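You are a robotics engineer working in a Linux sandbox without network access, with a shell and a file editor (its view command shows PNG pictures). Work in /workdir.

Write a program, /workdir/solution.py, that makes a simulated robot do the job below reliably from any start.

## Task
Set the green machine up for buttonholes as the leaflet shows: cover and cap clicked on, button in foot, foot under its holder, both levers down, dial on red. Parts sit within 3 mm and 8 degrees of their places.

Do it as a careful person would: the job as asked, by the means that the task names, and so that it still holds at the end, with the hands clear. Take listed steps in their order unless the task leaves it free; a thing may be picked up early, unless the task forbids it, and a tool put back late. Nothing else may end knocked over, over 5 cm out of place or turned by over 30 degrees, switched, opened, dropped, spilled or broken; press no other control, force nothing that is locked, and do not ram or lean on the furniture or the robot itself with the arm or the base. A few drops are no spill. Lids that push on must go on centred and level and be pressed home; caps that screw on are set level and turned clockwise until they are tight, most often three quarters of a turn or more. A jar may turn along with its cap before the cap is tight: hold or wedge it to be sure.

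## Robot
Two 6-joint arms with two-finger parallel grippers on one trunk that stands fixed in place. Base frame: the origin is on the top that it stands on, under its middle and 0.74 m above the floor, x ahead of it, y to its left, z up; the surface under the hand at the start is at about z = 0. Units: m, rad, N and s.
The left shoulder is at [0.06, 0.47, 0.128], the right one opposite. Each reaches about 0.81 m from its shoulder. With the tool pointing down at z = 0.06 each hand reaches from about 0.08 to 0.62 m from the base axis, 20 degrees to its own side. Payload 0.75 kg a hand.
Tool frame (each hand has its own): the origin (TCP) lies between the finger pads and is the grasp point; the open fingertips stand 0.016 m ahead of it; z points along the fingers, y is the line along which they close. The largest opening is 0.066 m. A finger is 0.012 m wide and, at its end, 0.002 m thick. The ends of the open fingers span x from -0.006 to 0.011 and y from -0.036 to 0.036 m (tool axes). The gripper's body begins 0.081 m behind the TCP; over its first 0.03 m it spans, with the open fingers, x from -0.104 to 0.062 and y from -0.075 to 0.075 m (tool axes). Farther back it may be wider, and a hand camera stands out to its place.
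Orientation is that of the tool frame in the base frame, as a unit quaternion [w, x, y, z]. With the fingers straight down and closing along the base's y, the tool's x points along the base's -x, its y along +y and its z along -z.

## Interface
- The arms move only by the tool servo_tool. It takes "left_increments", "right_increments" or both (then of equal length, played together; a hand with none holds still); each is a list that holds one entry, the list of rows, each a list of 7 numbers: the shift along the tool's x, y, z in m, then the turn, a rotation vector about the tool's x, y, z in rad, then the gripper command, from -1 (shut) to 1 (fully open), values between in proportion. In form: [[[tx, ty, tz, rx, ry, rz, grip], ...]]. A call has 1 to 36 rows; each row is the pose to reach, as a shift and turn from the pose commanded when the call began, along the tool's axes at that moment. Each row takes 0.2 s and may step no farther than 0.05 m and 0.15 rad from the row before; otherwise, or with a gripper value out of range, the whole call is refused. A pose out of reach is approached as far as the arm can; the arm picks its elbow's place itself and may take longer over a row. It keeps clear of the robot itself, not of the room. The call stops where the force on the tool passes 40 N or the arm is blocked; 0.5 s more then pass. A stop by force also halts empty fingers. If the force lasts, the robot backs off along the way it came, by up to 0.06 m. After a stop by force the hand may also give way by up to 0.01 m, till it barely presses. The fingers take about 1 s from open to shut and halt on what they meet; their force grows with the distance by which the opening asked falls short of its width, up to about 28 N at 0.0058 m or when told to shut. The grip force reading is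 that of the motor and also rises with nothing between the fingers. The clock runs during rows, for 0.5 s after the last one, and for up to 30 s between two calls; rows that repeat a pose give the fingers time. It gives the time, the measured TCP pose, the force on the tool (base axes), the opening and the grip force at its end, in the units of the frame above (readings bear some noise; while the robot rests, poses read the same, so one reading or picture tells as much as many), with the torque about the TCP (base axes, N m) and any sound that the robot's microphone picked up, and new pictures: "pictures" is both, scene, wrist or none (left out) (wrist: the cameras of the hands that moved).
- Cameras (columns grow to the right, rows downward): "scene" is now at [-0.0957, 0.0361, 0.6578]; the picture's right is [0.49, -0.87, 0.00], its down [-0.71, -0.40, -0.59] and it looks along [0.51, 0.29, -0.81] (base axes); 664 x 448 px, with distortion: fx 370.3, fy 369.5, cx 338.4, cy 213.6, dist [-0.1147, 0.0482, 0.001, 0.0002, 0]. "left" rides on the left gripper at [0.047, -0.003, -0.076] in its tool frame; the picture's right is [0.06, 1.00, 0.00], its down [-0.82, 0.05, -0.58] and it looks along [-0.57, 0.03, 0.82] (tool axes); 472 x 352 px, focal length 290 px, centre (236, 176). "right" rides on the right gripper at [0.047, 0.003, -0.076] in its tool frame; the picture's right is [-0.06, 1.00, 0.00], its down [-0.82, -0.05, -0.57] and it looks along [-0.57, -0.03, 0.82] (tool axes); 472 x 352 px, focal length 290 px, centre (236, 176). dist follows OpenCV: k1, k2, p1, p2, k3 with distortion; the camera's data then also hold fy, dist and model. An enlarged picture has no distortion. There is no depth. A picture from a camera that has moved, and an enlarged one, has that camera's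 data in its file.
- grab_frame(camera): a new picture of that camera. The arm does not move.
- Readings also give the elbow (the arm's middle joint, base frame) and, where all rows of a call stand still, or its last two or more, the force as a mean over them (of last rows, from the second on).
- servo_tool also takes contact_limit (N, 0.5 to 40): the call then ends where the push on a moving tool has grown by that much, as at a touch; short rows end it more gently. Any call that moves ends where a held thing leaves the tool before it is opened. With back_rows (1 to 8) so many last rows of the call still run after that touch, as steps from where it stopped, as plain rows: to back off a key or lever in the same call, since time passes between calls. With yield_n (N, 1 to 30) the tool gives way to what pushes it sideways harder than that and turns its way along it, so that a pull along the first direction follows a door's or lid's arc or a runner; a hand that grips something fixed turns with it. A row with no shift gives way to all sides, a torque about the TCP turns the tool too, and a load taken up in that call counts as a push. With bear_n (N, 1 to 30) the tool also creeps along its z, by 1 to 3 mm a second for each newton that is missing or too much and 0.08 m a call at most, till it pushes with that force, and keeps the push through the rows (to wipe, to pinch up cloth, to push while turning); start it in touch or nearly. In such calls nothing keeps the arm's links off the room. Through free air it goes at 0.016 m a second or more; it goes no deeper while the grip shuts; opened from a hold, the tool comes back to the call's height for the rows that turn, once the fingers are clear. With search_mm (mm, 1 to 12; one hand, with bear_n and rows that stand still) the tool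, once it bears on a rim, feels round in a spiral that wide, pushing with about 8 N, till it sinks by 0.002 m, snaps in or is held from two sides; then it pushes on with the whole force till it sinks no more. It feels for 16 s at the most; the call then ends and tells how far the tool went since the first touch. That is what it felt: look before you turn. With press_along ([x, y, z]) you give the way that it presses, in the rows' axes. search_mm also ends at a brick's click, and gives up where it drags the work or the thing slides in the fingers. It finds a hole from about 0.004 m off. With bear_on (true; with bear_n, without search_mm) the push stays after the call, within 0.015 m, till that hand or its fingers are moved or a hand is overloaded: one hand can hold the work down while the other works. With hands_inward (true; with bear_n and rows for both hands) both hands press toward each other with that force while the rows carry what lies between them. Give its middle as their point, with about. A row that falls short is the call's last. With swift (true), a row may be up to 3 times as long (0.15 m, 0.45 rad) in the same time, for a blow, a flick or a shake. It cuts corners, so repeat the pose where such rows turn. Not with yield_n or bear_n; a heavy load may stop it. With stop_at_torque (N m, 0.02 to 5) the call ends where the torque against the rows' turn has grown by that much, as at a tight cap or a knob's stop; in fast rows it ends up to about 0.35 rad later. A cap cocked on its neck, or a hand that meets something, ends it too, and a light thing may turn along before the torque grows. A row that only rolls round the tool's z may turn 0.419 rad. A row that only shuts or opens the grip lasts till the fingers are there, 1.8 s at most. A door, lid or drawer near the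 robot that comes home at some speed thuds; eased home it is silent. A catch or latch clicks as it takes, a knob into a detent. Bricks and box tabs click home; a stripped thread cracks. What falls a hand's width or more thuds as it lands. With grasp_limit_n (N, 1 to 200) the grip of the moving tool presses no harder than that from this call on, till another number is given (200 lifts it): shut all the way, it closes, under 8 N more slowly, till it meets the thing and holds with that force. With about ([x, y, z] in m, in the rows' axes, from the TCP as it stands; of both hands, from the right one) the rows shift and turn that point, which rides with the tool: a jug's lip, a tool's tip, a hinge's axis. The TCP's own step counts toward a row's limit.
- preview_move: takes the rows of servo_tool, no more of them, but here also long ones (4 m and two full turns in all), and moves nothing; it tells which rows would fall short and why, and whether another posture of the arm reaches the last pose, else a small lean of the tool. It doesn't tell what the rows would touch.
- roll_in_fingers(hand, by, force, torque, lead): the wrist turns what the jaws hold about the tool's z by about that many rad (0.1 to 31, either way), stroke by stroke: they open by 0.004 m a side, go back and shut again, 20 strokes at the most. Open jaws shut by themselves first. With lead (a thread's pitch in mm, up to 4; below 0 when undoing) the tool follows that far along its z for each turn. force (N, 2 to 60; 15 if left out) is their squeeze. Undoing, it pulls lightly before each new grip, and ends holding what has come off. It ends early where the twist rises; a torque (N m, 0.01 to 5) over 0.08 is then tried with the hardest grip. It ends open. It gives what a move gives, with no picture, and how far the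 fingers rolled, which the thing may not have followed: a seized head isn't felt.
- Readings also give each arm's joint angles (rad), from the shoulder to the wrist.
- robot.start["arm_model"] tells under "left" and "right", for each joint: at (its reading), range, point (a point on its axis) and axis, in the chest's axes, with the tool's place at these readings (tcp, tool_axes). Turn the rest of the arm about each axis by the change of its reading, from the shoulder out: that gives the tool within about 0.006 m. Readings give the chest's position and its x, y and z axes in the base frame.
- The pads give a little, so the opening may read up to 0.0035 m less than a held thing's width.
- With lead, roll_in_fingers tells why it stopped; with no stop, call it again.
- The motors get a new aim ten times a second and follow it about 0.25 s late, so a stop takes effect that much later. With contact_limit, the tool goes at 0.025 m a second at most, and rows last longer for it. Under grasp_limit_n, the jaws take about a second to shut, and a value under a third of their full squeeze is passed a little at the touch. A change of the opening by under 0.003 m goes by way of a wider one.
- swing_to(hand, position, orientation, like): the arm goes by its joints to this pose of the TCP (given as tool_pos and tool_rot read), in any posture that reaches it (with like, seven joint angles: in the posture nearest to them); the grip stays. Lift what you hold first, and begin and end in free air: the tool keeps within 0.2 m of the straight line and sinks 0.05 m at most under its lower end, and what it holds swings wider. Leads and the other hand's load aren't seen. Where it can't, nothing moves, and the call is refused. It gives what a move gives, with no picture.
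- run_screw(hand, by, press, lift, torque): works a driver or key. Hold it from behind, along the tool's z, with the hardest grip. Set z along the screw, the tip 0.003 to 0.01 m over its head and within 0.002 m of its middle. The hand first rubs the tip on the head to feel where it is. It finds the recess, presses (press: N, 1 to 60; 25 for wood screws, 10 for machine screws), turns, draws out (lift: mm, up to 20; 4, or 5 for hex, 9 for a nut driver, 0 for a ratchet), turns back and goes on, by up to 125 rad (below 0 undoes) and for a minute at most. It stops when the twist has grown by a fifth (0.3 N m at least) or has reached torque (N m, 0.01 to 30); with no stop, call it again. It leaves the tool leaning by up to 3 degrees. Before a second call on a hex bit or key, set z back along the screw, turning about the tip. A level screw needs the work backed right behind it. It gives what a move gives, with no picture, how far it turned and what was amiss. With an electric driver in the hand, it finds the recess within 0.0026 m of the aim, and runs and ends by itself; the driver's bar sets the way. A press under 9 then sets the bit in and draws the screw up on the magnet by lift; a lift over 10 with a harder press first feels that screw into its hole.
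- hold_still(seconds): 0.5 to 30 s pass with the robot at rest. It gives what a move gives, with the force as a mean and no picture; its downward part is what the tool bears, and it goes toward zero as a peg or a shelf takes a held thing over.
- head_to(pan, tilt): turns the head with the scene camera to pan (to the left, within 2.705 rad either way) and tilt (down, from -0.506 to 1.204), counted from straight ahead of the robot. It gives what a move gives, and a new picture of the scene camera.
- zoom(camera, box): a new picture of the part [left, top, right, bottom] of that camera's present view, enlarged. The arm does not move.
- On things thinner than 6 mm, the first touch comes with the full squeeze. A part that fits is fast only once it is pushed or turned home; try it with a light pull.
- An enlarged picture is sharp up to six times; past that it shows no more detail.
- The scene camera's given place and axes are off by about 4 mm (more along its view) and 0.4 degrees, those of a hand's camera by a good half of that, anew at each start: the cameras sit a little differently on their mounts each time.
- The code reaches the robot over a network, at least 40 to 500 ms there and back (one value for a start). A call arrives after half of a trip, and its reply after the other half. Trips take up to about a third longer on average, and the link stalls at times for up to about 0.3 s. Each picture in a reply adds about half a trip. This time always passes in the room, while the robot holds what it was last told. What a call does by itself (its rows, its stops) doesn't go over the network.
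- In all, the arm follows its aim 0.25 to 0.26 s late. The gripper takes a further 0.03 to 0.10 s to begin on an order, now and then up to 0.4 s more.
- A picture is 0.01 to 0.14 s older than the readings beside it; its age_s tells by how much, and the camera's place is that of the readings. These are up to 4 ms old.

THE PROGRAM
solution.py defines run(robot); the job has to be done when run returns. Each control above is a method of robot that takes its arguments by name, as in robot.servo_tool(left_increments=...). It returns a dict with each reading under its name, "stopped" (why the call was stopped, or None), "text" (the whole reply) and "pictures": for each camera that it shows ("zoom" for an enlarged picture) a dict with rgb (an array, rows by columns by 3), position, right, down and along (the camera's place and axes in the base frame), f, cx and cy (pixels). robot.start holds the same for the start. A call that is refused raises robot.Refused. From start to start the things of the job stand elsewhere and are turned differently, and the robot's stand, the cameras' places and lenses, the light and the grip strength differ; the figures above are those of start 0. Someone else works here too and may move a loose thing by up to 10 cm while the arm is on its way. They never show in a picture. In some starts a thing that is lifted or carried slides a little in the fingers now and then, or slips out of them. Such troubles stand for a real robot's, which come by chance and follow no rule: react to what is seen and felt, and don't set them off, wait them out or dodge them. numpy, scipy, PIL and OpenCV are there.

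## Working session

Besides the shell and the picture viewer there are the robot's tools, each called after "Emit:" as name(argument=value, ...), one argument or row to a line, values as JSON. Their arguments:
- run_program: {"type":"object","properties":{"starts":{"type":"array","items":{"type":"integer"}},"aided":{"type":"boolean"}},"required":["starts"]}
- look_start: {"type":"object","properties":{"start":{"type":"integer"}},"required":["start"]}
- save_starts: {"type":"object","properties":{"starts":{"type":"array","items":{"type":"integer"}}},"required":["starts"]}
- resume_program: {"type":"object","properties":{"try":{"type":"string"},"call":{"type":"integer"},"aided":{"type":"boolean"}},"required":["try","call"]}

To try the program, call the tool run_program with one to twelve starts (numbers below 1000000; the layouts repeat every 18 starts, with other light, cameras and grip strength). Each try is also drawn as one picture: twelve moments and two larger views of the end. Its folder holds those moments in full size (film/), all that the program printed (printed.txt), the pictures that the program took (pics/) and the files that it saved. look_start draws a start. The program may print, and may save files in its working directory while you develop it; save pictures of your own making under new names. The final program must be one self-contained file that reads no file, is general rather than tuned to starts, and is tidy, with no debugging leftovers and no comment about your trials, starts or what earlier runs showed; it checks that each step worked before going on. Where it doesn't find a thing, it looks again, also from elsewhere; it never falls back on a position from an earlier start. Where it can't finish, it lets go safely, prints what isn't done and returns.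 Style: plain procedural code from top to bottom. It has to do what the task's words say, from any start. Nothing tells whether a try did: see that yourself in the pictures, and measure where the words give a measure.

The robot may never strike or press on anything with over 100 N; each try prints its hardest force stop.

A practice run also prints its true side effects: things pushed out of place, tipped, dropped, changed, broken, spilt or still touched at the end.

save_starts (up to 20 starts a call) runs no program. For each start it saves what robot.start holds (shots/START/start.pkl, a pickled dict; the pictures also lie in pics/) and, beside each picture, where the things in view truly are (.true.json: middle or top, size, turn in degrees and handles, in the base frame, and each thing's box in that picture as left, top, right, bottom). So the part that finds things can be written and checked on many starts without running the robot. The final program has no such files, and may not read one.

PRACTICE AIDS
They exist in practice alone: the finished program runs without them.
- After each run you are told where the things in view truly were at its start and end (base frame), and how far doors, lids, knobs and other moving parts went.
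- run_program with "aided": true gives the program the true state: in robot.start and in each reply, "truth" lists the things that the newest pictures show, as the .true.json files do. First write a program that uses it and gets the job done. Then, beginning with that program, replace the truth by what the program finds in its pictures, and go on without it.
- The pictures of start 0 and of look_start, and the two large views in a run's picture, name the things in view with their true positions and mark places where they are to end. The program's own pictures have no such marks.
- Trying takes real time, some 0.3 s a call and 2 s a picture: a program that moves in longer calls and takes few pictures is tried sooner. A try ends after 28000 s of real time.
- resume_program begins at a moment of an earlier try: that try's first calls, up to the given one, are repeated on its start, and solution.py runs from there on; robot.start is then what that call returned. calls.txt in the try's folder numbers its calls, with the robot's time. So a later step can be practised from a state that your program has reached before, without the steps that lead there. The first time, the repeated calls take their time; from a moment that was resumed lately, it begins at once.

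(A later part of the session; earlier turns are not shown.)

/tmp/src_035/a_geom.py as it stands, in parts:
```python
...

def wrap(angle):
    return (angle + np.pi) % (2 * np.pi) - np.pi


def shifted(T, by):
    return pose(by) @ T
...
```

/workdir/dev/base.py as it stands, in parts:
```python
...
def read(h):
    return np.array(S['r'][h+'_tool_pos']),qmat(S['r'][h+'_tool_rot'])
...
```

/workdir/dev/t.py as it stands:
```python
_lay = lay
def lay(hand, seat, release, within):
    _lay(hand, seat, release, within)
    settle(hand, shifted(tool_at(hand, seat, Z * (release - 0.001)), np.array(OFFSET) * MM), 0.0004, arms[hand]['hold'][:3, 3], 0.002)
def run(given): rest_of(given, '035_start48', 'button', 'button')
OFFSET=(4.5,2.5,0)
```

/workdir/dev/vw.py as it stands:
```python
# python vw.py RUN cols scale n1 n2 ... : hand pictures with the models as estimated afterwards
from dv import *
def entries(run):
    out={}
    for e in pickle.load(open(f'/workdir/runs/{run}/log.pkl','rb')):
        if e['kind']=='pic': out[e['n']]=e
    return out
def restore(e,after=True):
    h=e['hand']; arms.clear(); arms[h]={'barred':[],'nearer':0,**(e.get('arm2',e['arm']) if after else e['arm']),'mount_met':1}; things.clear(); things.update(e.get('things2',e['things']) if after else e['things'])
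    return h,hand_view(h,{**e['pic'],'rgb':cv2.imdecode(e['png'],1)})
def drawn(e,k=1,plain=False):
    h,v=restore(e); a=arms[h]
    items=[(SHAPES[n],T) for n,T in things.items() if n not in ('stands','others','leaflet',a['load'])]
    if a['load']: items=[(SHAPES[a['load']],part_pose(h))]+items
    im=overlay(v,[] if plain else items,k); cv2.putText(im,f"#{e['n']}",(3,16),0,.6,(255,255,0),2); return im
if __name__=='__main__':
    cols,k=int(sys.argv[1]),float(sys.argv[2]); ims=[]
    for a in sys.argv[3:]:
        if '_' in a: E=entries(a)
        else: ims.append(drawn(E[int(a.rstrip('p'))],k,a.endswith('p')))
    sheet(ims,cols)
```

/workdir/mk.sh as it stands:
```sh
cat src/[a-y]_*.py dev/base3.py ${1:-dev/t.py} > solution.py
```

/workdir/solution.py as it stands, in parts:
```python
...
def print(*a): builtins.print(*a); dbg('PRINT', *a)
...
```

```bash
cd /workdir; cp dev/t.py dev/t_offset.py; : > dev/t.py; sh mk.sh; mkdir -p /tmp/f; cd /tmp/f; time python /workdir/dev/fake.py 3 2>&1 | tail -8; cd /workdir; cat src/[a-y]_*.py > solution.py; python -m pyflakes solution.py 2>&1 | head; python - <<'E'
import ast,re
s=open('/workdir/solution.py').read()
t=ast.parse(s)
names=[]
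for n in t.body:
    if isinstance(n,(ast.FunctionDef,ast.ClassDef)): names.append(n.name)
    elif isinstance(n,ast.Assign):
        for g in n.targets:
            for x in ast.walk(g):
                if isinstance(x,ast.Name): names.append(x.id)
for n in set(names):
    if len(re.findall(r'\b'+n+r'\b',s))<2: print('unused',n)
print(max(len(l) for l in s.splitlines()), len(s.splitlines()))
E
```

```text
cpu 105.69438624382019 robot s 731.9000000000001
python3.13: No module named pyflakes
unused wrap
155 2223
real	1m46.455s
user	1m45.501s
sys	0m1.092s
```

```bash
cd /workdir; grep -n "wrap(" dev/base3.py dev/fake.py dev/pl.py dev/vw.py | head; python - <<'E'
s=open('/workdir/src/a_geom.py').read()
s=s.replace('''def wrap(angle):
    return (angle + np.pi) % (2 * np.pi) - np.pi


''','')
open('/workdir/src/a_geom.py','w').write(s)
E
cat src/[a-y]_*.py > solution.py; python -c "
import runpy; g=runpy.run_path('solution.py'); print(len(g))"; cp -r src /tmp/src_040; sed -n 1,200p dev/base3.py
```

```text
267


import pickle, time, traceback, builtins
np.set_printoptions(suppress=True, precision=1, linewidth=200)
LOG = []
TRUTH = {}
NAMES={'basket':'black bobbin basket','bobbin':'plastic bobbin','cover':'smoked well cover','cam':'yellow buttonhole cam','spindle':'long spool spindle','felt':'red felt washer','reel':'silk reel','cap':'reel cap','foot':'grey sliding foot','button':'coat button','rest':'small parts rest'}
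NPIC = [0]; SAID = set(); CALLS = [0]
DETAIL = open('detail.txt', 'w')
def dbg(*a): builtins.print(*a, file=DETAIL, flush=True)
def print(*a): builtins.print(*a); dbg('PRINT', *a)
_tr = take_readings
def take_readings(reply):
    LAST[0] = reply
    odd = [l for l in (reply.get('text') or '').split('\n') if l and not l.startswith(('t:', 'left_', 'right_', 'chest', 'head', 'left joints', 'right joints')) and 'truth' not in l and 'camera' not in l and 'picture' not in l and l.strip() != 'taken' and l not in SAID]
    SAID.update(l for l in odd if 'so far' in l)
    if odd: dbg('    !', reply.get('t'), ' | '.join(odd)[:330])
    truth = reply.get('truth') or []
    truth = truth if isinstance(truth, dict) else {t['name']: t for t in truth}
    for n, full in NAMES.items():
        if full in truth and full in TRUTH and n != CUR[0] and np.linalg.norm(np.subtract(truth[full]['centre'], TRUTH[full]['centre'])) > 0.003 and n not in done:
            print(f"MOVED {n} during {CUR[0]} t={reply.get('t')} from {np.array(TRUTH[full]['centre'])*1000} {TRUTH[full]['yaw']} to {np.array(truth[full]['centre'])*1000} {truth[full]['yaw']} tilt {truth[full].get('tilt')}")
    TRUTH.update(truth)
    return _tr(reply)
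LAST = [None]; CUR = [None]
_command = command
def command(hand, aims):
    e = dict(kind='cmd', hand=hand, q0=arms[hand]['q'], aims=np.array(aims)); LOG.append(e)
    try: return _command(hand, aims)
    finally: e.update(q=arms[hand]['q'], stopped=LAST[0].get('stopped'), gap=arms[hand]['gap'], text=LAST[0].get('text'))
_hand_view = hand_view
def hand_view(hand, picture=None):
    if picture is not None:
        v = _hand_view(hand, picture); dbg('mount', hand, round(arms[hand]['mount_met'], 2), (apply(inv(arms[hand]['mount']), TIP) - apply(inv(MOUNT[hand]), TIP)) * 1000); return v
    reply = take_readings(robot.grab_frame(camera=hand))
    picture = reply['pictures'][hand]
    ok, jpg = cv2.imencode('.png', picture['rgb'])
    LOG.append(dict(kind='pic', n=NPIC[0], hand=hand, png=jpg, pic={k: v for k, v in picture.items() if k != 'rgb'}, arm={k: v for k, v in arms[hand].items()}, things=dict(things), truth=dict(TRUTH), t=reply.get('t'), machine=SHAPES['machine']['edges'], done=list(done)))
    NPIC[0] += 1
    return _hand_view(hand, picture)
def after(hand):
    e = next(e for e in LOG[::-1] if e['kind'] == 'pic'); e['arm2'] = dict(arms[hand]); e['things2'] = dict(things)
def tr(name):
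    t = TRUTH.get(NAMES.get(name))
    if not t: return ''
    c = np.array(t['centre'][:2]) - OFFS[0]
    return f"truth {c*1000} z{t['foot_top_z'][0]*1000:.0f} yaw{(t['yaw']+270)%360-180:.0f} tilt{t['tilt']}"
OFFS = [np.zeros(2)]
_ff = find_fixtures
def find_fixtures():
    v = _ff(); m = things['machine'][:2, 3]
    OFFS[0] = np.array([0.3038, 0.0321]) + np.round((m - (0.3038, 0.0321)) / 0.05) * 0.05 - m
    dbg('machine', show(things['machine']), 'offs', OFFS[0] * 1000); return v
_fp = find_parts
def find_parts(view, names, *a):
    _fp(view, names, *a); names and dbg('  find', [(n, (things[n][:3, 3] * 1000).round().tolist() if n in things else None) for n in names])
_sight = sight
def sight(hand, view, name, *a, **k):
    T0 = tool_pose(hand); P0 = things[name]
    m = _sight(hand, view, name, *a, **k); after(hand)
    dbg(f'  #{NPIC[0]-1} sight {name} {m:.2f} tool {(apply(tool_pose(hand)-T0,TIP))*1000} {np.degrees(gap_between(T0,tool_pose(hand))[1]):.1f}', '' if name == 'machine' else f'at {things[name][:3,3]*1000} {np.degrees(yaw_of(things[name])):.0f} {tr(name)}')
    return m
_feel = feel
def feel(hand, view, *a):
    h0 = arms[hand]['hold']; m = _feel(hand, view, *a); after(hand); h = arms[hand]['hold']; P = part_pose(hand)
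    dbg(f"  #{NPIC[0]-1} feel {float(m):.2f} gap {arms[hand]['gap']*1000:.1f} d {(h-h0)[:3,3]*1000} {np.degrees(turn_of(h@inv(h0)))} at {P[:3,3]*1000} yaw{np.degrees(yaw_of(P)):.0f} tilt{np.degrees(np.arccos(min(1,P[2,2]))):.1f} {tr(arms[hand]['load'])}")
    return m
def report(what, hand):
    name = arms[hand]['load']
    if name:
        P = part_pose(hand); d = (P - seat_of(name))[:3, 3]
        dbg(f"  {what} {d*1000 if np.linalg.norm(d) < 0.1 else P[:3,3]*1000} tilt {np.degrees(np.arccos(min(1,P[2,2]))):.1f}")
_dip = dip
def dip(hand, depth, *a):
    if depth > 0: report('over', hand)
    r = _dip(hand, depth, *a)
    if depth > 0: report('down', hand)
    return r
_stir = stir
def stir(hand, *a): _stir(hand, *a); report('stirred', hand)
_let_go = let_go
def let_go(hand, *a): report('release', hand); _let_go(hand, *a)
_take = take
def take(name, then):
    was = CUR[0]; CUR[0] = name; r = _take(name, then); dbg('  took', name, r, f'lean {lean_of(tool_pose(r[0]))/DEG:.0f}'); return r
_co = close_on
def close_on(hand, name, *a):
    n = len(LOG); r = _co(hand, name, *a); gaps = [round(e['gap'] * 1000, 1) for e in LOG[n:] if e['kind'] == 'cmd' and len(e['aims']) == 1]
    if len(gaps) > 1: dbg('  CLOSE', name, r, gaps)
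    return r
_fit = fit; METS = []
def fit(*a, **k):
    r = _fit(*a, **k); METS.append(round(r[1], 2)); return r
_cs = locate
def locate(hand, name, *a):
    seat = things[name]; METS.clear(); r = _cs(hand, name, *a)
    dbg(f'  #{NPIC[0]-1} seat {name} mets {METS} {None if r is None else show(inv(seat) @ r)} seat {seat[:3,3]*1000} {tr(name)}')
    return r
_gone = gone
def gone(view, name):
    METS.clear(); r = _gone(view, name)
    if r: dbg('  gone', name, METS, tr(name))
    return r
_rc = read_control
def read_control(hand, name):
    r = _rc(hand, name); after(hand)
    full = {'lifter': 'cream lifter lever', 'trip': 'red trip lever', 'dial': 'green pattern dial'}[name]
    dbg(f"  #{NPIC[0]-1} control {name} {r if r is None else round(r, 3)} truth {TRUTH.get(full, {}).get('now')}"); return r
_ds = do_step
def do_step(name, attempt):
    CUR[0] = name; dbg('==', name, 'call', CALLS[0], 'attempt', attempt)
    LOG.append(dict(kind='step', name=name, call=CALLS[0], attempt=attempt, arms={h: {**a, 'barred': list(a['barred'])} for h, a in arms.items()}, things=dict(things), done=list(done), machine=SHAPES['machine']['edges'], offs=OFFS[0], settings=dict(settings)))
    _ds(name, attempt)
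class Counting:
    def __init__(s, r): s.r = r
    def __getattr__(s, k):
        v = getattr(s.r, k)
        if k in ('start', 'Refused'): return v
        def call(**kw): CALLS[0] += 1; return v(**kw)
        return call
def resume(given, run_dir, step):
    global robot
    robot = Counting(given)
    e = next(e for e in pickle.load(open(f'/workdir/runs/{run_dir}/log.pkl', 'rb')) if e['kind'] == 'step' and e['name'] == step)
    arms.update(e['arms']); things.update(e['things']); done[:] = e['done']; SHAPES['machine'] = {**SHAPES['machine'], 'edges': e['machine']}; OFFS[0] = e['offs']; CALLS[0] = e['call']
    for a in arms.values(): a.setdefault('barred', []); a.setdefault('nearer', 0); a.setdefault('mount_met', 1)
    take_readings(given.start)
    settings.update(e.get('settings', dict.fromkeys(CONTROLS, 0)))
def show(T): return f"{(T[:3,3]*1000).round(1)} {np.degrees(turn_of(T)).round(1)}"
_run = run
def run(given):
    try: _run(Counting(given))
    except Exception: print(traceback.format_exc())
    finally: pickle.dump(LOG, open('log.pkl', 'wb'))

def rest_of(given, run_dir, step, last=None):
    try:
        resume(given, run_dir, step)
        del STEPS[STEPS.index(last or STEPS[-1]) + 1:]
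        do_steps()
        withdraw()
    except Exception: print(traceback.format_exc())
    finally: pickle.dump(LOG, open('log.pkl', 'wb'))
```

```bash
cd /workdir; tail -5 solution.py
```

```text
        things['stands'] = pose(np.r_[(arms['left']['off'] + arms['right']['off'])[6:] / 2, 0])
        do_steps()
    except (Trouble, robot.Refused) as trouble:
        print('Stopped: %s. Not done: %s.' % (trouble, ', '.join(name for name in STEPS if name not in done)))
    withdraw()
```

Emit:
run_program(
  starts=[50,51,52,53,54,55,56,57,58,59,60,61],
)

```text
start 50: the program ran to its end; ended at 1494 s after 722 calls; force stops 1, the hardest at 48 N; side effects: none; picture: runs/040_start50/film.png
truly, at the start (base frame, m): black bobbin basket middle [0.229, 0.181, 0.007], turned 141.0 degrees; plastic bobbin middle [0.062, 0.262, 0.006], turned 52.0 degrees; yellow buttonhole cam middle [0.22, 0.333, 0.008], turned -65.0 degrees; long spool spindle middle [0.289, 0.226, 0.045], turned 24.0 degrees; red felt washer middle [0.414, 0.344, 0.016], turned -89.0 degrees; silk reel middle [0.251, 0.454, 0.027], turned 180.0 degrees; grey sliding foot middle [0.366, 0.161, 0.005], turned 90.0 degrees; coat button middle [0.415, 0.282, 0.017], turned -89.0 degrees; smoked well cover middle [0.121, 0.101, 0.006], turned 78.0 degrees; reel cap middle [0.033, 0.349, 0.008], turned -40.0 degrees; green pattern dial middle [0.285, -0.162, 0.156], turned to -60.0 degrees (shut -60.0, open 60.0); red trip lever middle [0.383, 0.057, 0.132], slid to 0.0 (shut 0.0, open 0.036); small parts rest middle [0.414, 0.344, 0.01], turned -89.0 degrees; buttonhole leaflet middle [0.556, 0.297, 0.133], turned -89.0 degrees; spare machine foot holder middle [0.353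, 0.032, 0.114], slid to 0.0 (shut 0.0, open 0.009); cream lifter lever middle [0.326, -0.038, 0.153], turned to 0.0 degrees (shut 0.0, open 55.0)
truly, at the end (base frame, m): yellow buttonhole cam middle [0.349, -0.064, 0.245], turned -90.0 degrees; long spool spindle middle [0.351, -0.158, 0.269], turned -139.0 degrees; red felt washer middle [0.352, -0.158, 0.248], turned 18.0 degrees; silk reel middle [0.352, -0.159, 0.277], turned -15.0 degrees; grey sliding foot middle [0.377, 0.034, 0.077], turned -90.0 degrees; coat button middle [0.426, 0.032, 0.078], turned 141.0 degrees; smoked well cover middle [0.304, 0.032, 0.075], turned -90.0 degrees; reel cap middle [0.351, -0.158, 0.312], turned 155.0 degrees; green pattern dial middle [0.285, -0.162, 0.156], turned to 60.0 degrees (shut -60.0, open 60.0); small parts rest middle [0.414, 0.344, 0.01], turned -89.0 degrees; buttonhole leaflet middle [0.556, 0.297, 0.133], turned -89.0 degrees
truly, parts that move: green pattern dial turns from -60 (shut) to 60 (open) degrees: -60 at the start, -60 to 60 on the way, 60 at the end; red trip lever slides from 0 (shut) to 36 (open) mm: 0 at the start, 0 to 36 on the way, 36 at the end; spare machine foot holder slides from 0 (shut) to 9 (open) mm: 0 at the start, 0 to 9 on the way, 9 at the end; cream lifter lever turns from 0 (shut) to 55 (open) degrees: 0 at the start, 0 to 55 on the way, 55 at the end
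cap: the hand met something

start 51: the program ran to its end; ended at 1169 s after 589 calls; force stops 0; side effects: none; picture: runs/040_start51/film.png
truly, at the start (base frame, m): black bobbin basket middle [0.078, 0.281, 0.007], turned -56.0 degrees; plastic bobbin middle [0.175, 0.271, 0.006], turned -153.0 degrees; yellow buttonhole cam middle [0.371, 0.464, 0.008], turned -40.0 degrees; red felt washer middle [0.382, 0.299, 0.016], turned -73.0 degrees; silk reel middle [0.065, 0.344, 0.027], turned 111.0 degrees; grey sliding foot middle [0.247, 0.21, 0.005], turned -93.0 degrees; coat button middle [0.399, 0.24, 0.017], turned -73.0 degrees; smoked well cover middle [0.267, 0.456, 0.006], turned -67.0 degrees; reel cap middle [0.161, 0.092, 0.008], turned -25.0 degrees; green pattern dial middle [0.285, -0.162, 0.156], turned to -60.0 degrees (shut -60.0, open 60.0); red trip lever middle [0.383, 0.057, 0.132], slid to 0.0 (shut 0.0, open 0.036); small parts rest middle [0.382, 0.299, 0.01], turned -73.0 degrees; spare machine foot holder middle [0.353, 0.032, 0.114], slid to 0.0 (shut 0.0, open 0.009); cream lifter lever middle [0.326, -0.038, 0.153], turned to 0.0 degrees (shut 0.0, open 55.0); buttonhole leaflet middle [0.583, 0.304, 0.133], turned -90.0 degrees
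truly, at the end (base frame, m): yellow buttonhole cam middle [0.349, -0.065, 0.245], turned -89.0 degrees; long spool spindle middle [0.351, -0.159, 0.269], turned -59.0 degrees; red felt washer middle [0.352, -0.159, 0.248], turned 130.0 degrees; silk reel middle [0.351, -0.159, 0.277], turned 95.0 degrees; grey sliding foot middle [0.376, 0.034, 0.077], turned -90.0 degrees; coat button middle [0.425, 0.031, 0.078], turned 126.0 degrees; smoked well cover middle [0.304, 0.031, 0.075], turned -90.0 degrees; reel cap middle [0.351, -0.159, 0.312], turned -47.0 degrees; green pattern dial middle [0.285, -0.162, 0.156], turned to 60.0 degrees (shut -60.0, open 60.0); small parts rest middle [0.382, 0.299, 0.01], turned -73.0 degrees; buttonhole leaflet middle [0.583, 0.304, 0.133], turned -90.0 degrees
truly, parts that move: green pattern dial turns from -60 (shut) to 60 (open) degrees: -60 at the start, -60 to 60 on the way, 60 at the end; red trip lever slides from 0 (shut) to 36 (open) mm: 0 at the start, 0 to 36 on the way, 36 at the end; spare machine foot holder slides from 0 (shut) to 9 (open) mm: 0 at the start, 0 to 9 on the way, 9 at the end; cream lifter lever turns from 0 (shut) to 55 (open) degrees: 0 at the start, 0 to 55 on the way, 55 at the end

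start 52: the program ran to its end; ended at 1078 s after 592 calls; force stops 0; side effects: none; picture: runs/040_start52/film.png
truly, at the start (base frame, m): black bobbin basket middle [0.245, 0.124, 0.007], turned 70.0 degrees; plastic bobbin middle [0.348, 0.215, 0.006], turned -46.0 degrees; yellow buttonhole cam middle [0.08, 0.19, 0.008], turned -3.0 degrees; long spool spindle middle [0.281, 0.392, 0.045], turned -23.0 degrees; red felt washer middle [0.432, 0.317, 0.016], turned -90.0 degrees; silk reel middle [0.199, 0.046, 0.027], turned 84.0 degrees; grey sliding foot middle [0.184, 0.437, 0.005], turned -8.0 degrees; coat button middle [0.432, 0.254, 0.017], turned -90.0 degrees; smoked well cover middle [0.156, 0.19, 0.006], turned -83.0 degrees; reel cap middle [0.183, -0.018, 0.008], turned 8.0 degrees; green pattern dial middle [0.335, -0.162, 0.156], turned to -60.0 degrees (shut -60.0, open 60.0); red trip lever middle [0.433, 0.057, 0.132], slid to 0.0 (shut 0.0, open 0.036); small parts rest middle [0.432, 0.317, 0.01], turned -90.0 degrees; spare machine foot holder middle [0.403, 0.032, 0.114], slid to 0.0 (shut 0.0, open 0.009); cream lifter lever middle [0.376, -0.038, 0.153], turned to 0.0 degrees (shut 0.0, open 55.0); buttonhole leaflet middle [0.6, 0.285, 0.133], turned -98.0 degrees
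truly, at the end (base frame, m): yellow buttonhole cam middle [0.399, -0.065, 0.245], turned -90.0 degrees; long spool spindle middle [0.401, -0.159, 0.269], turned 154.0 degrees; silk reel middle [0.4, -0.159, 0.277], turned 144.0 degrees; grey sliding foot middle [0.426, 0.034, 0.077], turned -90.0 degrees; coat button middle [0.476, 0.033, 0.078], turned 139.0 degrees; smoked well cover middle [0.354, 0.031, 0.075], turned -90.0 degrees; reel cap middle [0.401, -0.159, 0.312], turned 149.0 degrees; green pattern dial middle [0.335, -0.162, 0.156], turned to 60.0 degrees (shut -60.0, open 60.0); small parts rest middle [0.432, 0.316, 0.01], turned -90.0 degrees
truly, parts that move: green pattern dial turns from -60 (shut) to 60 (open) degrees: -60 at the start, -60 to 60 on the way, 60 at the end; red trip lever slides from 0 (shut) to 36 (open) mm: 0 at the start, 0 to 36 on the way, 36 at the end; spare machine foot holder slides from 0 (shut) to 9 (open) mm: 0 at the start, 0 to 9 on the way, 9 at the end; cream lifter lever turns from 0 (shut) to 55 (open) degrees: 0 at the start, 0 to 55 on the way, 55 at the end

start 53: the program ran to its end; ended at 1930 s after 801 calls; force stops 1, the hardest at 46 N; side effects: none; picture: runs/040_start53/film.png
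truly, at the start (base frame, m): black bobbin basket middle [0.07, 0.343, 0.007], turned 19.0 degrees; plastic bobbin middle [0.411, 0.426, 0.006], turned 87.0 degrees; yellow buttonhole cam middle [0.276, 0.394, 0.008], turned -35.0 degrees; long spool spindle middle [0.154, 0.083, 0.045], turned 0.0 degrees; red felt washer middle [0.381, 0.303, 0.016], turned -81.0 degrees; silk reel middle [0.264, 0.268, 0.027], turned -96.0 degrees; grey sliding foot middle [0.342, 0.165, 0.005], turned 77.0 degrees; coat button middle [0.391, 0.242, 0.017], turned -81.0 degrees; smoked well cover middle [0.163, 0.178, 0.006], turned 2.0 degrees; reel cap middle [0.382, 0.475, 0.008], turned -154.0 degrees; green pattern dial middle [0.285, -0.162, 0.156], turned to -60.0 degrees (shut -60.0, open 60.0); small parts rest middle [0.381, 0.303, 0.01], turned -81.0 degrees; red trip lever middle [0.383, 0.057, 0.132], slid to 0.0 (shut 0.0, open 0.036); buttonhole leaflet middle [0.577, 0.308, 0.133], turned -91.0 degrees; spare machine foot holder middle [0.353, 0.032, 0.114], slid to 0.0 (shut 0.0, open 0.009)
truly, at the end (base frame, m): yellow buttonhole cam middle [0.349, -0.064, 0.245], turned -90.0 degrees; long spool spindle middle [0.351, -0.158, 0.269], turned 5.0 degrees; red felt washer middle [0.351, -0.159, 0.248], turned 134.0 degrees; silk reel middle [0.351, -0.159, 0.277], turned 114.0 degrees; grey sliding foot middle [0.376, 0.033, 0.077], turned -90.0 degrees; coat button middle [0.426, 0.031, 0.078], turned 139.0 degrees; smoked well cover middle [0.304, 0.032, 0.075], turned -90.0 degrees; reel cap middle [0.351, -0.158, 0.312], turned 17.0 degrees; green pattern dial middle [0.285, -0.162, 0.156], turned to 60.0 degrees (shut -60.0, open 60.0); small parts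 rest middle [0.381, 0.303, 0.01], turned -81.0 degrees; buttonhole leaflet middle [0.577, 0.308, 0.133], turned -91.0 degrees
truly, parts that move: green pattern dial turns from -60 (shut) to 60 (open) degrees: -60 at the start, -60 to 60 on the way, 60 at the end; red trip lever slides from 0 (shut) to 36 (open) mm: 0 at the start, 0 to 36 on the way, 36 at the end; spare machine foot holder slides from 0 (shut) to 9 (open) mm: 0 at the start, 0 to 9 on the way, 9 at the end; cream lifter lever turns from 0 (shut) to 55 (open) degrees: 0 at the start, 0 to 55 on the way, 55 at the end
basket: the basket is not where it was
basket: no room to take the basket
basket: the hand met something

start 54: the program ran to its end; ended at 1291 s after 618 calls; force stops 0; side effects: none; picture: runs/040_start54/film.png
truly, at the start (base frame, m): black bobbin basket middle [0.07, 0.141, 0.007], turned -141.0 degrees; plastic bobbin middle [0.296, 0.265, 0.006], turned 155.0 degrees; yellow buttonhole cam middle [0.256, 0.112, 0.008], turned -82.0 degrees; long spool spindle middle [0.238, 0.234, 0.045], turned 180.0 degrees; red felt washer middle [0.363, 0.36, 0.016], turned -81.0 degrees; silk reel middle [0.35, 0.494, 0.027], turned 57.0 degrees; grey sliding foot middle [0.218, 0.332, 0.005], turned 21.0 degrees; coat button middle [0.373, 0.299, 0.017], turned -81.0 degrees; smoked well cover middle [0.366, 0.203, 0.006], turned 17.0 degrees; reel cap middle [0.171, 0.206, 0.008], turned 29.0 degrees; green pattern dial middle [0.285, -0.162, 0.156], turned to -60.0 degrees (shut -60.0, open 60.0); small parts rest middle [0.363, 0.36, 0.01], turned -81.0 degrees; red trip lever middle [0.383, 0.057, 0.132], slid to 0.0 (shut 0.0, open 0.036); spare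 machine foot holder middle [0.353, 0.032, 0.114], slid to 0.0 (shut 0.0, open 0.009)
truly, at the end (base frame, m): yellow buttonhole cam middle [0.349, -0.064, 0.245], turned -88.0 degrees; long spool spindle middle [0.351, -0.159, 0.269], turned 75.0 degrees; silk reel middle [0.35, -0.159, 0.277], turned -107.0 degrees; grey sliding foot middle [0.377, 0.034, 0.077], turned -90.0 degrees; coat button middle [0.426, 0.032, 0.078], turned 137.0 degrees; smoked well cover middle [0.304, 0.031, 0.075], turned -90.0 degrees; reel cap middle [0.351, -0.159, 0.312], turned -30.0 degrees; green pattern dial middle [0.285, -0.162, 0.156], turned to 60.0 degrees (shut -60.0, open 60.0); small parts rest middle [0.363, 0.36, 0.01], turned -81.0 degrees; buttonhole leaflet middle [0.577, 0.299, 0.133], turned -91.0 degrees
truly, parts that move: green pattern dial turns from -60 (shut) to 60 (open) degrees: -60 at the start, -60 to 60 on the way, 60 at the end; red trip lever slides from 0 (shut) to 36 (open) mm: 0 at the start, 0 to 36 on the way, 36 at the end; spare machine foot holder slides from 0 (shut) to 9 (open) mm: 0 at the start, 0 to 9 on the way, 9 at the end; cream lifter lever turns from 0 (shut) to 55 (open) degrees: 0 at the start, 0 to 55 on the way, 55 at the end

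start 55: the program ran to its end; ended at 1217 s after 609 calls; force stops 0; side effects: none; picture: runs/040_start55/film.png
truly, at the start (base frame, m): black bobbin basket middle [0.193, 0.361, 0.007], turned 178.0 degrees; plastic bobbin middle [0.31, 0.367, 0.006], turned -82.0 degrees; yellow buttonhole cam middle [0.302, 0.254, 0.008], turned 43.0 degrees; long spool spindle middle [0.18, 0.309, 0.045], turned -79.0 degrees; red felt washer middle [0.41, 0.329, 0.016], turned -81.0 degrees; silk reel middle [0.373, 0.181, 0.027], turned 33.0 degrees; grey sliding foot middle [0.155, 0.071, 0.005], turned 171.0 degrees; coat button middle [0.419, 0.268, 0.017], turned -81.0 degrees; smoked well cover middle [0.258, 0.126, 0.006], turned -71.0 degrees; reel cap middle [0.122, 0.206, 0.008], turned -179.0 degrees; green pattern dial middle [0.285, -0.162, 0.156], turned to -60.0 degrees (shut -60.0, open 60.0); red trip lever middle [0.383, 0.057, 0.132], slid to 0.0 (shut 0.0, open 0.036); small parts rest middle [0.41, 0.329, 0.01], turned -81.0 degrees; spare machine foot holder middle [0.353, 0.032, 0.114], slid to 0.0 (shut 0.0, open 0.009); buttonhole leaflet middle [0.559, 0.307, 0.133], turned -91.0 degrees; cream lifter lever middle [0.326, -0.038, 0.153], turned to 0.0 degrees (shut 0.0, open 55.0)
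truly, at the end (base frame, m): yellow buttonhole cam middle [0.349, -0.064, 0.245], turned -89.0 degrees; long spool spindle middle [0.351, -0.158, 0.269], turned 104.0 degrees; red felt washer middle [0.352, -0.158, 0.248], turned 9.0 degrees; silk reel middle [0.352, -0.158, 0.277], turned -114.0 degrees; grey sliding foot middle [0.377, 0.034, 0.077], turned -90.0 degrees; coat button middle [0.426, 0.032, 0.078], turned 140.0 degrees; smoked well cover middle [0.304, 0.031, 0.075], turned -90.0 degrees; reel cap middle [0.351, -0.158, 0.312], turned 137.0 degrees; green pattern dial middle [0.285, -0.162, 0.156], turned to 60.0 degrees (shut -60.0, open 60.0); small parts rest middle [0.41, 0.329, 0.01], turned -81.0 degrees; buttonhole leaflet middle [0.559, 0.307, 0.133], turned -91.0 degrees
truly, parts that move: green pattern dial turns from -60 (shut) to 60 (open) degrees: -60 at the start, -60 to 60 on the way, 60 at the end; red trip lever slides from 0 (shut) to 36 (open) mm: 0 at the start, 0 to 36 on the way, 36 at the end; spare machine foot holder slides from 0 (shut) to 9 (open) mm: 0 at the start, 0 to 9 on the way, 9 at the end; cream lifter lever turns from 0 (shut) to 55 (open) degrees: 0 at the start, 0 to 55 on the way, 55 at the end

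start 56: the program ran to its end; ended at 1350 s after 649 calls; force stops 0; side effects: none; picture: runs/040_start56/film.png
truly, at the start (base frame, m): black bobbin basket middle [0.12, 0.209, 0.007], turned 71.0 degrees; plastic bobbin middle [0.24, 0.442, 0.006], turned -12.0 degrees; yellow buttonhole cam middle [0.232, 0.363, 0.008], turned 46.0 degrees; long spool spindle middle [0.383, 0.414, 0.045], turned 86.0 degrees; red felt washer middle [0.376, 0.283, 0.016], turned -93.0 degrees; silk reel middle [0.307, 0.212, 0.027], turned -157.0 degrees; grey sliding foot middle [0.243, 0.082, 0.005], turned -166.0 degrees; coat button middle [0.374, 0.222, 0.017], turned -93.0 degrees; smoked well cover middle [0.232, 0.231, 0.006], turned -158.0 degrees; reel cap middle [0.311, 0.266, 0.008], turned 102.0 degrees; green pattern dial middle [0.285, -0.162, 0.156], turned to -60.0 degrees (shut -60.0, open 60.0); red trip lever middle [0.383, 0.057, 0.132], slid to 0.0 (shut 0.0, open 0.036); small parts rest middle [0.376, 0.283, 0.01], turned -93.0 degrees; spare machine foot holder middle [0.353, 0.032, 0.114], slid to 0.0 (shut 0.0, open 0.009); buttonhole leaflet middle [0.571, 0.312, 0.133], turned -90.0 degrees; cream lifter lever middle [0.326, -0.038, 0.153], turned to 0.0 degrees (shut 0.0, open 55.0)
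truly, at the end (base frame, m): yellow buttonhole cam middle [0.349, -0.064, 0.245], turned -91.0 degrees; long spool spindle middle [0.351, -0.159, 0.269], turned -112.0 degrees; red felt washer middle [0.351, -0.159, 0.248], turned 108.0 degrees; silk reel middle [0.351, -0.159, 0.277], turned 53.0 degrees; grey sliding foot middle [0.377, 0.034, 0.077], turned -90.0 degrees; coat button middle [0.426, 0.032, 0.078], turned 139.0 degrees; smoked well cover middle [0.304, 0.032, 0.075], turned -90.0 degrees; reel cap middle [0.351, -0.159, 0.312], turned -51.0 degrees; green pattern dial middle [0.285, -0.162, 0.156], turned to 60.0 degrees (shut -60.0, open 60.0); small parts rest middle [0.376, 0.283, 0.01], turned -93.0 degrees; buttonhole leaflet middle [0.571, 0.312, 0.133], turned -90.0 degrees
truly, parts that move: green pattern dial turns from -60 (shut) to 60 (open) degrees: -60 at the start, -60 to 60 on the way, 60 at the end; red trip lever slides from 0 (shut) to 36 (open) mm: 0 at the start, 0 to 36 on the way, 36 at the end; spare machine foot holder slides from 0 (shut) to 9 (open) mm: 0 at the start, 0 to 9 on the way, 9 at the end; cream lifter lever turns from 0 (shut) to 55 (open) degrees: 0 at the start, 0 to 55 on the way, 55 at the end

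start 57: the program ran to its end; ended at 1269 s after 669 calls; force stops 0; side effects: none; picture: runs/040_start57/film.png
truly, at the start (base frame, m): black bobbin basket middle [0.241, 0.406, 0.007], turned -58.0 degrees; plastic bobbin middle [0.148, 0.307, 0.006], turned 166.0 degrees; yellow buttonhole cam middle [0.257, 0.253, 0.008], turned -4.0 degrees; long spool spindle middle [0.156, 0.217, 0.047], turned 9.0 degrees; red felt washer middle [0.375, 0.34, 0.016], turned -87.0 degrees; silk reel middle [0.238, 0.325, 0.027], turned 42.0 degrees; grey sliding foot middle [0.213, 0.093, 0.005], turned 109.0 degrees; coat button middle [0.378, 0.278, 0.017], turned -87.0 degrees; smoked well cover middle [0.142, 0.197, 0.006], turned -123.0 degrees; reel cap middle [0.24, 0.166, 0.008], turned 98.0 degrees; green pattern dial middle [0.285, -0.162, 0.156], turned to -60.0 degrees (shut -60.0, open 60.0); small parts rest middle [0.375, 0.34, 0.01], turned -87.0 degrees; red trip lever middle [0.383, 0.057, 0.132], slid to 0.0 (shut 0.0, open 0.036); buttonhole leaflet middle [0.533, 0.247, 0.133], turned -86.0 degrees; spare machine foot holder middle [0.353, 0.032, 0.114], slid to 0.0 (shut 0.0, open 0.009)
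truly, at the end (base frame, m): yellow buttonhole cam middle [0.349, -0.064, 0.245], turned -90.0 degrees; long spool spindle middle [0.351, -0.159, 0.269], turned -126.0 degrees; silk reel middle [0.351, -0.159, 0.277], turned -108.0 degrees; grey sliding foot middle [0.377, 0.033, 0.077], turned -90.0 degrees; coat button middle [0.427, 0.031, 0.078], turned 154.0 degrees; smoked well cover middle [0.304, 0.031, 0.075], turned -90.0 degrees; reel cap middle [0.351, -0.159, 0.312], turned 102.0 degrees; green pattern dial middle [0.285, -0.162, 0.156], turned to 60.0 degrees (shut -60.0, open 60.0); small parts rest middle [0.375, 0.34, 0.01], turned -87.0 degrees; buttonhole leaflet middle [0.533, 0.247, 0.133], turned -86.0 degrees
truly, parts that move: green pattern dial turns from -60 (shut) to 60 (open) degrees: -60 at the start, -60 to 60 on the way, 60 at the end; red trip lever slides from 0 (shut) to 36 (open) mm: 0 at the start, 0 to 36 on the way, 36 at the end; spare machine foot holder slides from 0 (shut) to 9 (open) mm: 0 at the start, 0 to 9 on the way, 9 at the end; cream lifter lever turns from 0 (shut) to 55 (open) degrees: 0 at the start, 0 to 55 on the way, 55 at the end

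start 58: the program ran to its end; ended at 1196 s after 597 calls; force stops 0; side effects: none; picture: runs/040_start58/film.png
truly, at the start (base frame, m): black bobbin basket middle [0.351, 0.389, 0.007], turned 94.0 degrees; plastic bobbin middle [0.208, 0.095, 0.006], turned 12.0 degrees; yellow buttonhole cam middle [0.421, 0.472, 0.008], turned -145.0 degrees; long spool spindle middle [0.201, 0.527, 0.045], turned 4.0 degrees; red felt washer middle [0.448, 0.299, 0.016], turned -100.0 degrees; silk reel middle [0.338, 0.496, 0.027], turned -87.0 degrees; grey sliding foot middle [0.301, 0.239, 0.005], turned 29.0 degrees; coat button middle [0.437, 0.238, 0.017], turned -100.0 degrees; smoked well cover middle [0.08, 0.176, 0.006], turned 14.0 degrees; reel cap middle [0.162, 0.249, 0.008], turned -55.0 degrees; red trip lever middle [0.433, 0.107, 0.132], slid to 0.0 (shut 0.0, open 0.036); spare machine foot holder middle [0.403, 0.082, 0.114], slid to 0.0 (shut 0.0, open 0.009); cream lifter lever middle [0.376, 0.012, 0.153], turned to 0.0 degrees (shut 0.0, open 55.0); green pattern dial middle [0.335, -0.112, 0.156], turned to -60.0 degrees (shut -60.0, open 60.0); small parts rest middle [0.448, 0.299, 0.01], turned -100.0 degrees; buttonhole leaflet middle [0.621, 0.362, 0.133], turned -90.0 degrees
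truly, at the end (base frame, m): yellow buttonhole cam middle [0.399, -0.014, 0.245], turned -89.0 degrees; long spool spindle middle [0.401, -0.109, 0.269], turned 109.0 degrees; red felt washer middle [0.4, -0.109, 0.248], turned 95.0 degrees; silk reel middle [0.4, -0.109, 0.277], turned 77.0 degrees; grey sliding foot middle [0.427, 0.084, 0.077], turned -90.0 degrees; coat button middle [0.476, 0.082, 0.077], turned 138.0 degrees; smoked well cover middle [0.354, 0.082, 0.076], turned -90.0 degrees; reel cap middle [0.401, -0.109, 0.312], turned 154.0 degrees; green pattern dial middle [0.335, -0.112, 0.156], turned to 60.0 degrees (shut -60.0, open 60.0); small parts rest middle [0.448, 0.299, 0.01], turned -100.0 degrees; buttonhole leaflet middle [0.621, 0.362, 0.133], turned -90.0 degrees
truly, parts that move: red trip lever slides from 0 (shut) to 36 (open) mm: 0 at the start, 0 to 36 on the way, 36 at the end; spare machine foot holder slides from 0 (shut) to 9 (open) mm: 0 at the start, 0 to 9 on the way, 8.9 at the end; cream lifter lever turns from 0 (shut) to 55 (open) degrees: 0 at the start, 0 to 55 on the way, 54.4 at the end; green pattern dial turns from -60 (shut) to 60 (open) degrees: -60 at the start, -60 to 60 on the way, 60 at the end
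basket: the basket is not where it was

start 59: the program ran to its end; ended at 1342 s after 681 calls; force stops 0; side effects: none; picture: runs/040_start59/film.png
truly, at the start (base frame, m): black bobbin basket middle [0.221, 0.449, 0.007], turned 30.0 degrees; plastic bobbin middle [0.396, 0.292, 0.006], turned -3.0 degrees; yellow buttonhole cam middle [0.451, 0.206, 0.008], turned 123.0 degrees; long spool spindle middle [0.156, 0.309, 0.045], turned -55.0 degrees; red felt washer middle [0.396, 0.41, 0.016], turned -99.0 degrees; silk reel middle [0.244, 0.326, 0.027], turned 147.0 degrees; grey sliding foot middle [0.319, 0.23, 0.005], turned 4.0 degrees; coat button middle [0.386, 0.349, 0.017], turned -99.0 degrees; smoked well cover middle [0.092, 0.079, 0.006], turned -34.0 degrees; reel cap middle [0.098, 0.312, 0.008], turned -91.0 degrees; spare machine foot holder middle [0.403, 0.082, 0.114], slid to 0.0 (shut 0.0, open 0.009); cream lifter lever middle [0.376, 0.012, 0.153], turned to 0.0 degrees (shut 0.0, open 55.0); green pattern dial middle [0.335, -0.112, 0.156], turned to -60.0 degrees (shut -60.0, open 60.0); small parts rest middle [0.396, 0.41, 0.01], turned -99.0 degrees; buttonhole leaflet middle [0.609, 0.354, 0.133], turned -89.0 degrees
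truly, at the end (base frame, m): yellow buttonhole cam middle [0.399, -0.014, 0.245], turned -90.0 degrees; long spool spindle middle [0.401, -0.108, 0.269], turned 95.0 degrees; silk reel middle [0.401, -0.109, 0.277], turned -94.0 degrees; grey sliding foot middle [0.426, 0.083, 0.077], turned -90.0 degrees; coat button middle [0.476, 0.08, 0.078], turned 10.0 degrees; smoked well cover middle [0.354, 0.082, 0.075], turned -90.0 degrees; reel cap middle [0.401, -0.108, 0.312], turned 120.0 degrees; small parts rest middle [0.396, 0.41, 0.01], turned -99.0 degrees; green pattern dial middle [0.335, -0.112, 0.156], turned to 60.0 degrees (shut -60.0, open 60.0); buttonhole leaflet middle [0.609, 0.354, 0.133], turned -89.0 degrees
truly, parts that move: spare machine foot holder slides from 0 (shut) to 9 (open) mm: 0 at the start, 0 to 9 on the way, 9 at the end; cream lifter lever turns from 0 (shut) to 55 (open) degrees: 0 at the start, 0 to 55 on the way, 55 at the end; green pattern dial turns from -60 (shut) to 60 (open) degrees: -60 at the start, -60 to 60 on the way, 60 at the end; red trip lever slides from 0 (shut) to 36 (open) mm: 0 at the start, 0 to 36 on the way, 36 at the end
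cam: a straight move is out of reach

start 60: the program ran to its end; ended at 1147 s after 613 calls; force stops 0; side effects: none; picture: runs/040_start60/film.png
truly, at the start (base frame, m): black bobbin basket middle [0.155, 0.236, 0.007], turned 9.0 degrees; plastic bobbin middle [0.489, 0.465, 0.006], turned 74.0 degrees; yellow buttonhole cam middle [0.142, -0.008, 0.008], turned 85.0 degrees; long spool spindle middle [0.079, 0.225, 0.045], turned -59.0 degrees; red felt washer middle [0.348, 0.307, 0.016], turned -72.0 degrees; silk reel middle [0.197, 0.341, 0.027], turned -117.0 degrees; grey sliding foot middle [0.26, 0.185, 0.005], turned -89.0 degrees; coat button middle [0.367, 0.248, 0.017], turned -72.0 degrees; smoked well cover middle [0.104, 0.158, 0.006], turned 23.0 degrees; reel cap middle [0.033, 0.298, 0.008], turned -163.0 degrees; green pattern dial middle [0.285, -0.162, 0.156], turned to -60.0 degrees (shut -60.0, open 60.0); red trip lever middle [0.383, 0.057, 0.132], slid to 0.0 (shut 0.0, open 0.036); small parts rest middle [0.348, 0.307, 0.01], turned -72.0 degrees; spare machine foot holder middle [0.353, 0.032, 0.114], slid to 0.0 (shut 0.0, open 0.009); buttonhole leaflet middle [0.543, 0.193, 0.133], turned -84.0 degrees; cream lifter lever middle [0.326, -0.038, 0.153], turned to 0.0 degrees (shut 0.0, open 55.0)
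truly, at the end (base frame, m): yellow buttonhole cam middle [0.349, -0.065, 0.245], turned -90.0 degrees; long spool spindle middle [0.351, -0.158, 0.269], turned -155.0 degrees; red felt washer middle [0.352, -0.158, 0.248], turned 129.0 degrees; silk reel middle [0.351, -0.159, 0.277], turned 79.0 degrees; grey sliding foot middle [0.377, 0.034, 0.077], turned -90.0 degrees; coat button middle [0.426, 0.032, 0.078], turned 149.0 degrees; smoked well cover middle [0.304, 0.032, 0.075], turned -90.0 degrees; reel cap middle [0.351, -0.158, 0.312], turned -57.0 degrees; green pattern dial middle [0.285, -0.162, 0.156], turned to 60.0 degrees (shut -60.0, open 60.0); small parts rest middle [0.348, 0.307, 0.01], turned -72.0 degrees
truly, parts that move: green pattern dial turns from -60 (shut) to 60 (open) degrees: -60 at the start, -60 to 60 on the way, 60 at the end; red trip lever slides from 0 (shut) to 36 (open) mm: 0 at the start, 0 to 36 on the way, 36 at the end; spare machine foot holder slides from 0 (shut) to 9 (open) mm: 0 at the start, 0 to 9 on the way, 9 at the end; cream lifter lever turns from 0 (shut) to 55 (open) degrees: 0 at the start, 0 to 55 on the way, 55 at the end

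start 61: the program ran to its end; ended at 1560 s after 656 calls; force stops 0; side effects: none; picture: runs/040_start61/film.png
truly, at the start (base frame, m): black bobbin basket middle [0.254, 0.312, 0.007], turned -179.0 degrees; plastic bobbin middle [0.306, 0.263, 0.006], turned -78.0 degrees; yellow buttonhole cam middle [0.383, 0.157, 0.008], turned 98.0 degrees; long spool spindle middle [0.426, 0.471, 0.045], turned -62.0 degrees; red felt washer middle [0.382, 0.317, 0.016], turned -90.0 degrees; silk reel middle [0.153, 0.047, 0.027], turned -66.0 degrees; grey sliding foot middle [0.231, 0.144, 0.005], turned 27.0 degrees; coat button middle [0.382, 0.254, 0.017], turned -90.0 degrees; smoked well cover middle [0.153, 0.3, 0.006], turned 78.0 degrees; reel cap middle [0.438, 0.246, 0.008], turned -98.0 degrees; green pattern dial middle [0.285, -0.162, 0.156], turned to -60.0 degrees (shut -60.0, open 60.0); red trip lever middle [0.383, 0.057, 0.132], slid to 0.0 (shut 0.0, open 0.036); small parts rest middle [0.382, 0.317, 0.01], turned -90.0 degrees; spare machine foot holder middle [0.353, 0.032, 0.114], slid to 0.0 (shut 0.0, open 0.009); buttonhole leaflet middle [0.576, 0.294, 0.133], turned -91.0 degrees; cream lifter lever middle [0.326, -0.038, 0.153], turned to 0.0 degrees (shut 0.0, open 55.0)
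truly, at the end (base frame, m): yellow buttonhole cam middle [0.349, -0.065, 0.245], turned -90.0 degrees; long spool spindle middle [0.351, -0.158, 0.269], turned 88.0 degrees; silk reel middle [0.352, -0.159, 0.277], turned -82.0 degrees; grey sliding foot middle [0.377, 0.034, 0.077], turned -91.0 degrees; coat button middle [0.426, 0.03, 0.078], turned 137.0 degrees; smoked well cover middle [0.304, 0.031, 0.075], turned -90.0 degrees; reel cap middle [0.351, -0.158, 0.312], turned 18.0 degrees; green pattern dial middle [0.285, -0.162, 0.156], turned to 60.0 degrees (shut -60.0, open 60.0); small parts rest middle [0.382, 0.317, 0.01], turned -90.0 degrees; buttonhole leaflet middle [0.576, 0.294, 0.133], turned -91.0 degrees
truly, parts that move: green pattern dial turns from -60 (shut) to 60 (open) degrees: -60 at the start, -60 to 60 on the way, 60 at the end; red trip lever slides from 0 (shut) to 36 (open) mm: 0 at the start, 0 to 36 on the way, 36 at the end; spare machine foot holder slides from 0 (shut) to 9 (open) mm: 0 at the start, 0 to 9 on the way, 9 at the end; cream lifter lever turns from 0 (shut) to 55 (open) degrees: 0 at the start, 0 to 55 on the way, 55 at the end
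button: the button is not where it was
the button shows nowhere on the table and is sought on the machine
button: the button is not where it was
the button shows nowhere on the table and is sought on the machine
```

```bash
cd /workdir; cp solution.py /tmp/solution_040.py; ls runs/040_start50 runs/040_start50/film; ls runs/040_start50/pics | wc -l; head -5 runs/040_start50/calls.txt | cut -c1-300; grep -n -i "stop\|heard" runs/040_start50/calls.txt | cut -c1-260 | head -30
```

```text
runs/040_start50:
calls.txt
film
film.png
pics
printed.txt
solution.py

runs/040_start50/film:
00_0s.png
01_89s.png
02_132s.png
03_211s.png
04_278s.png
05_407s.png
06_555s.png
07_808s.png
08_918s.png
09_1089s.png
10_1237s.png
11_1494s.png
372
1 1.5 s head_to
2 7.7 s zoom
3 8.0 s zoom
4 8.4 s zoom
5 8.8 s zoom
```

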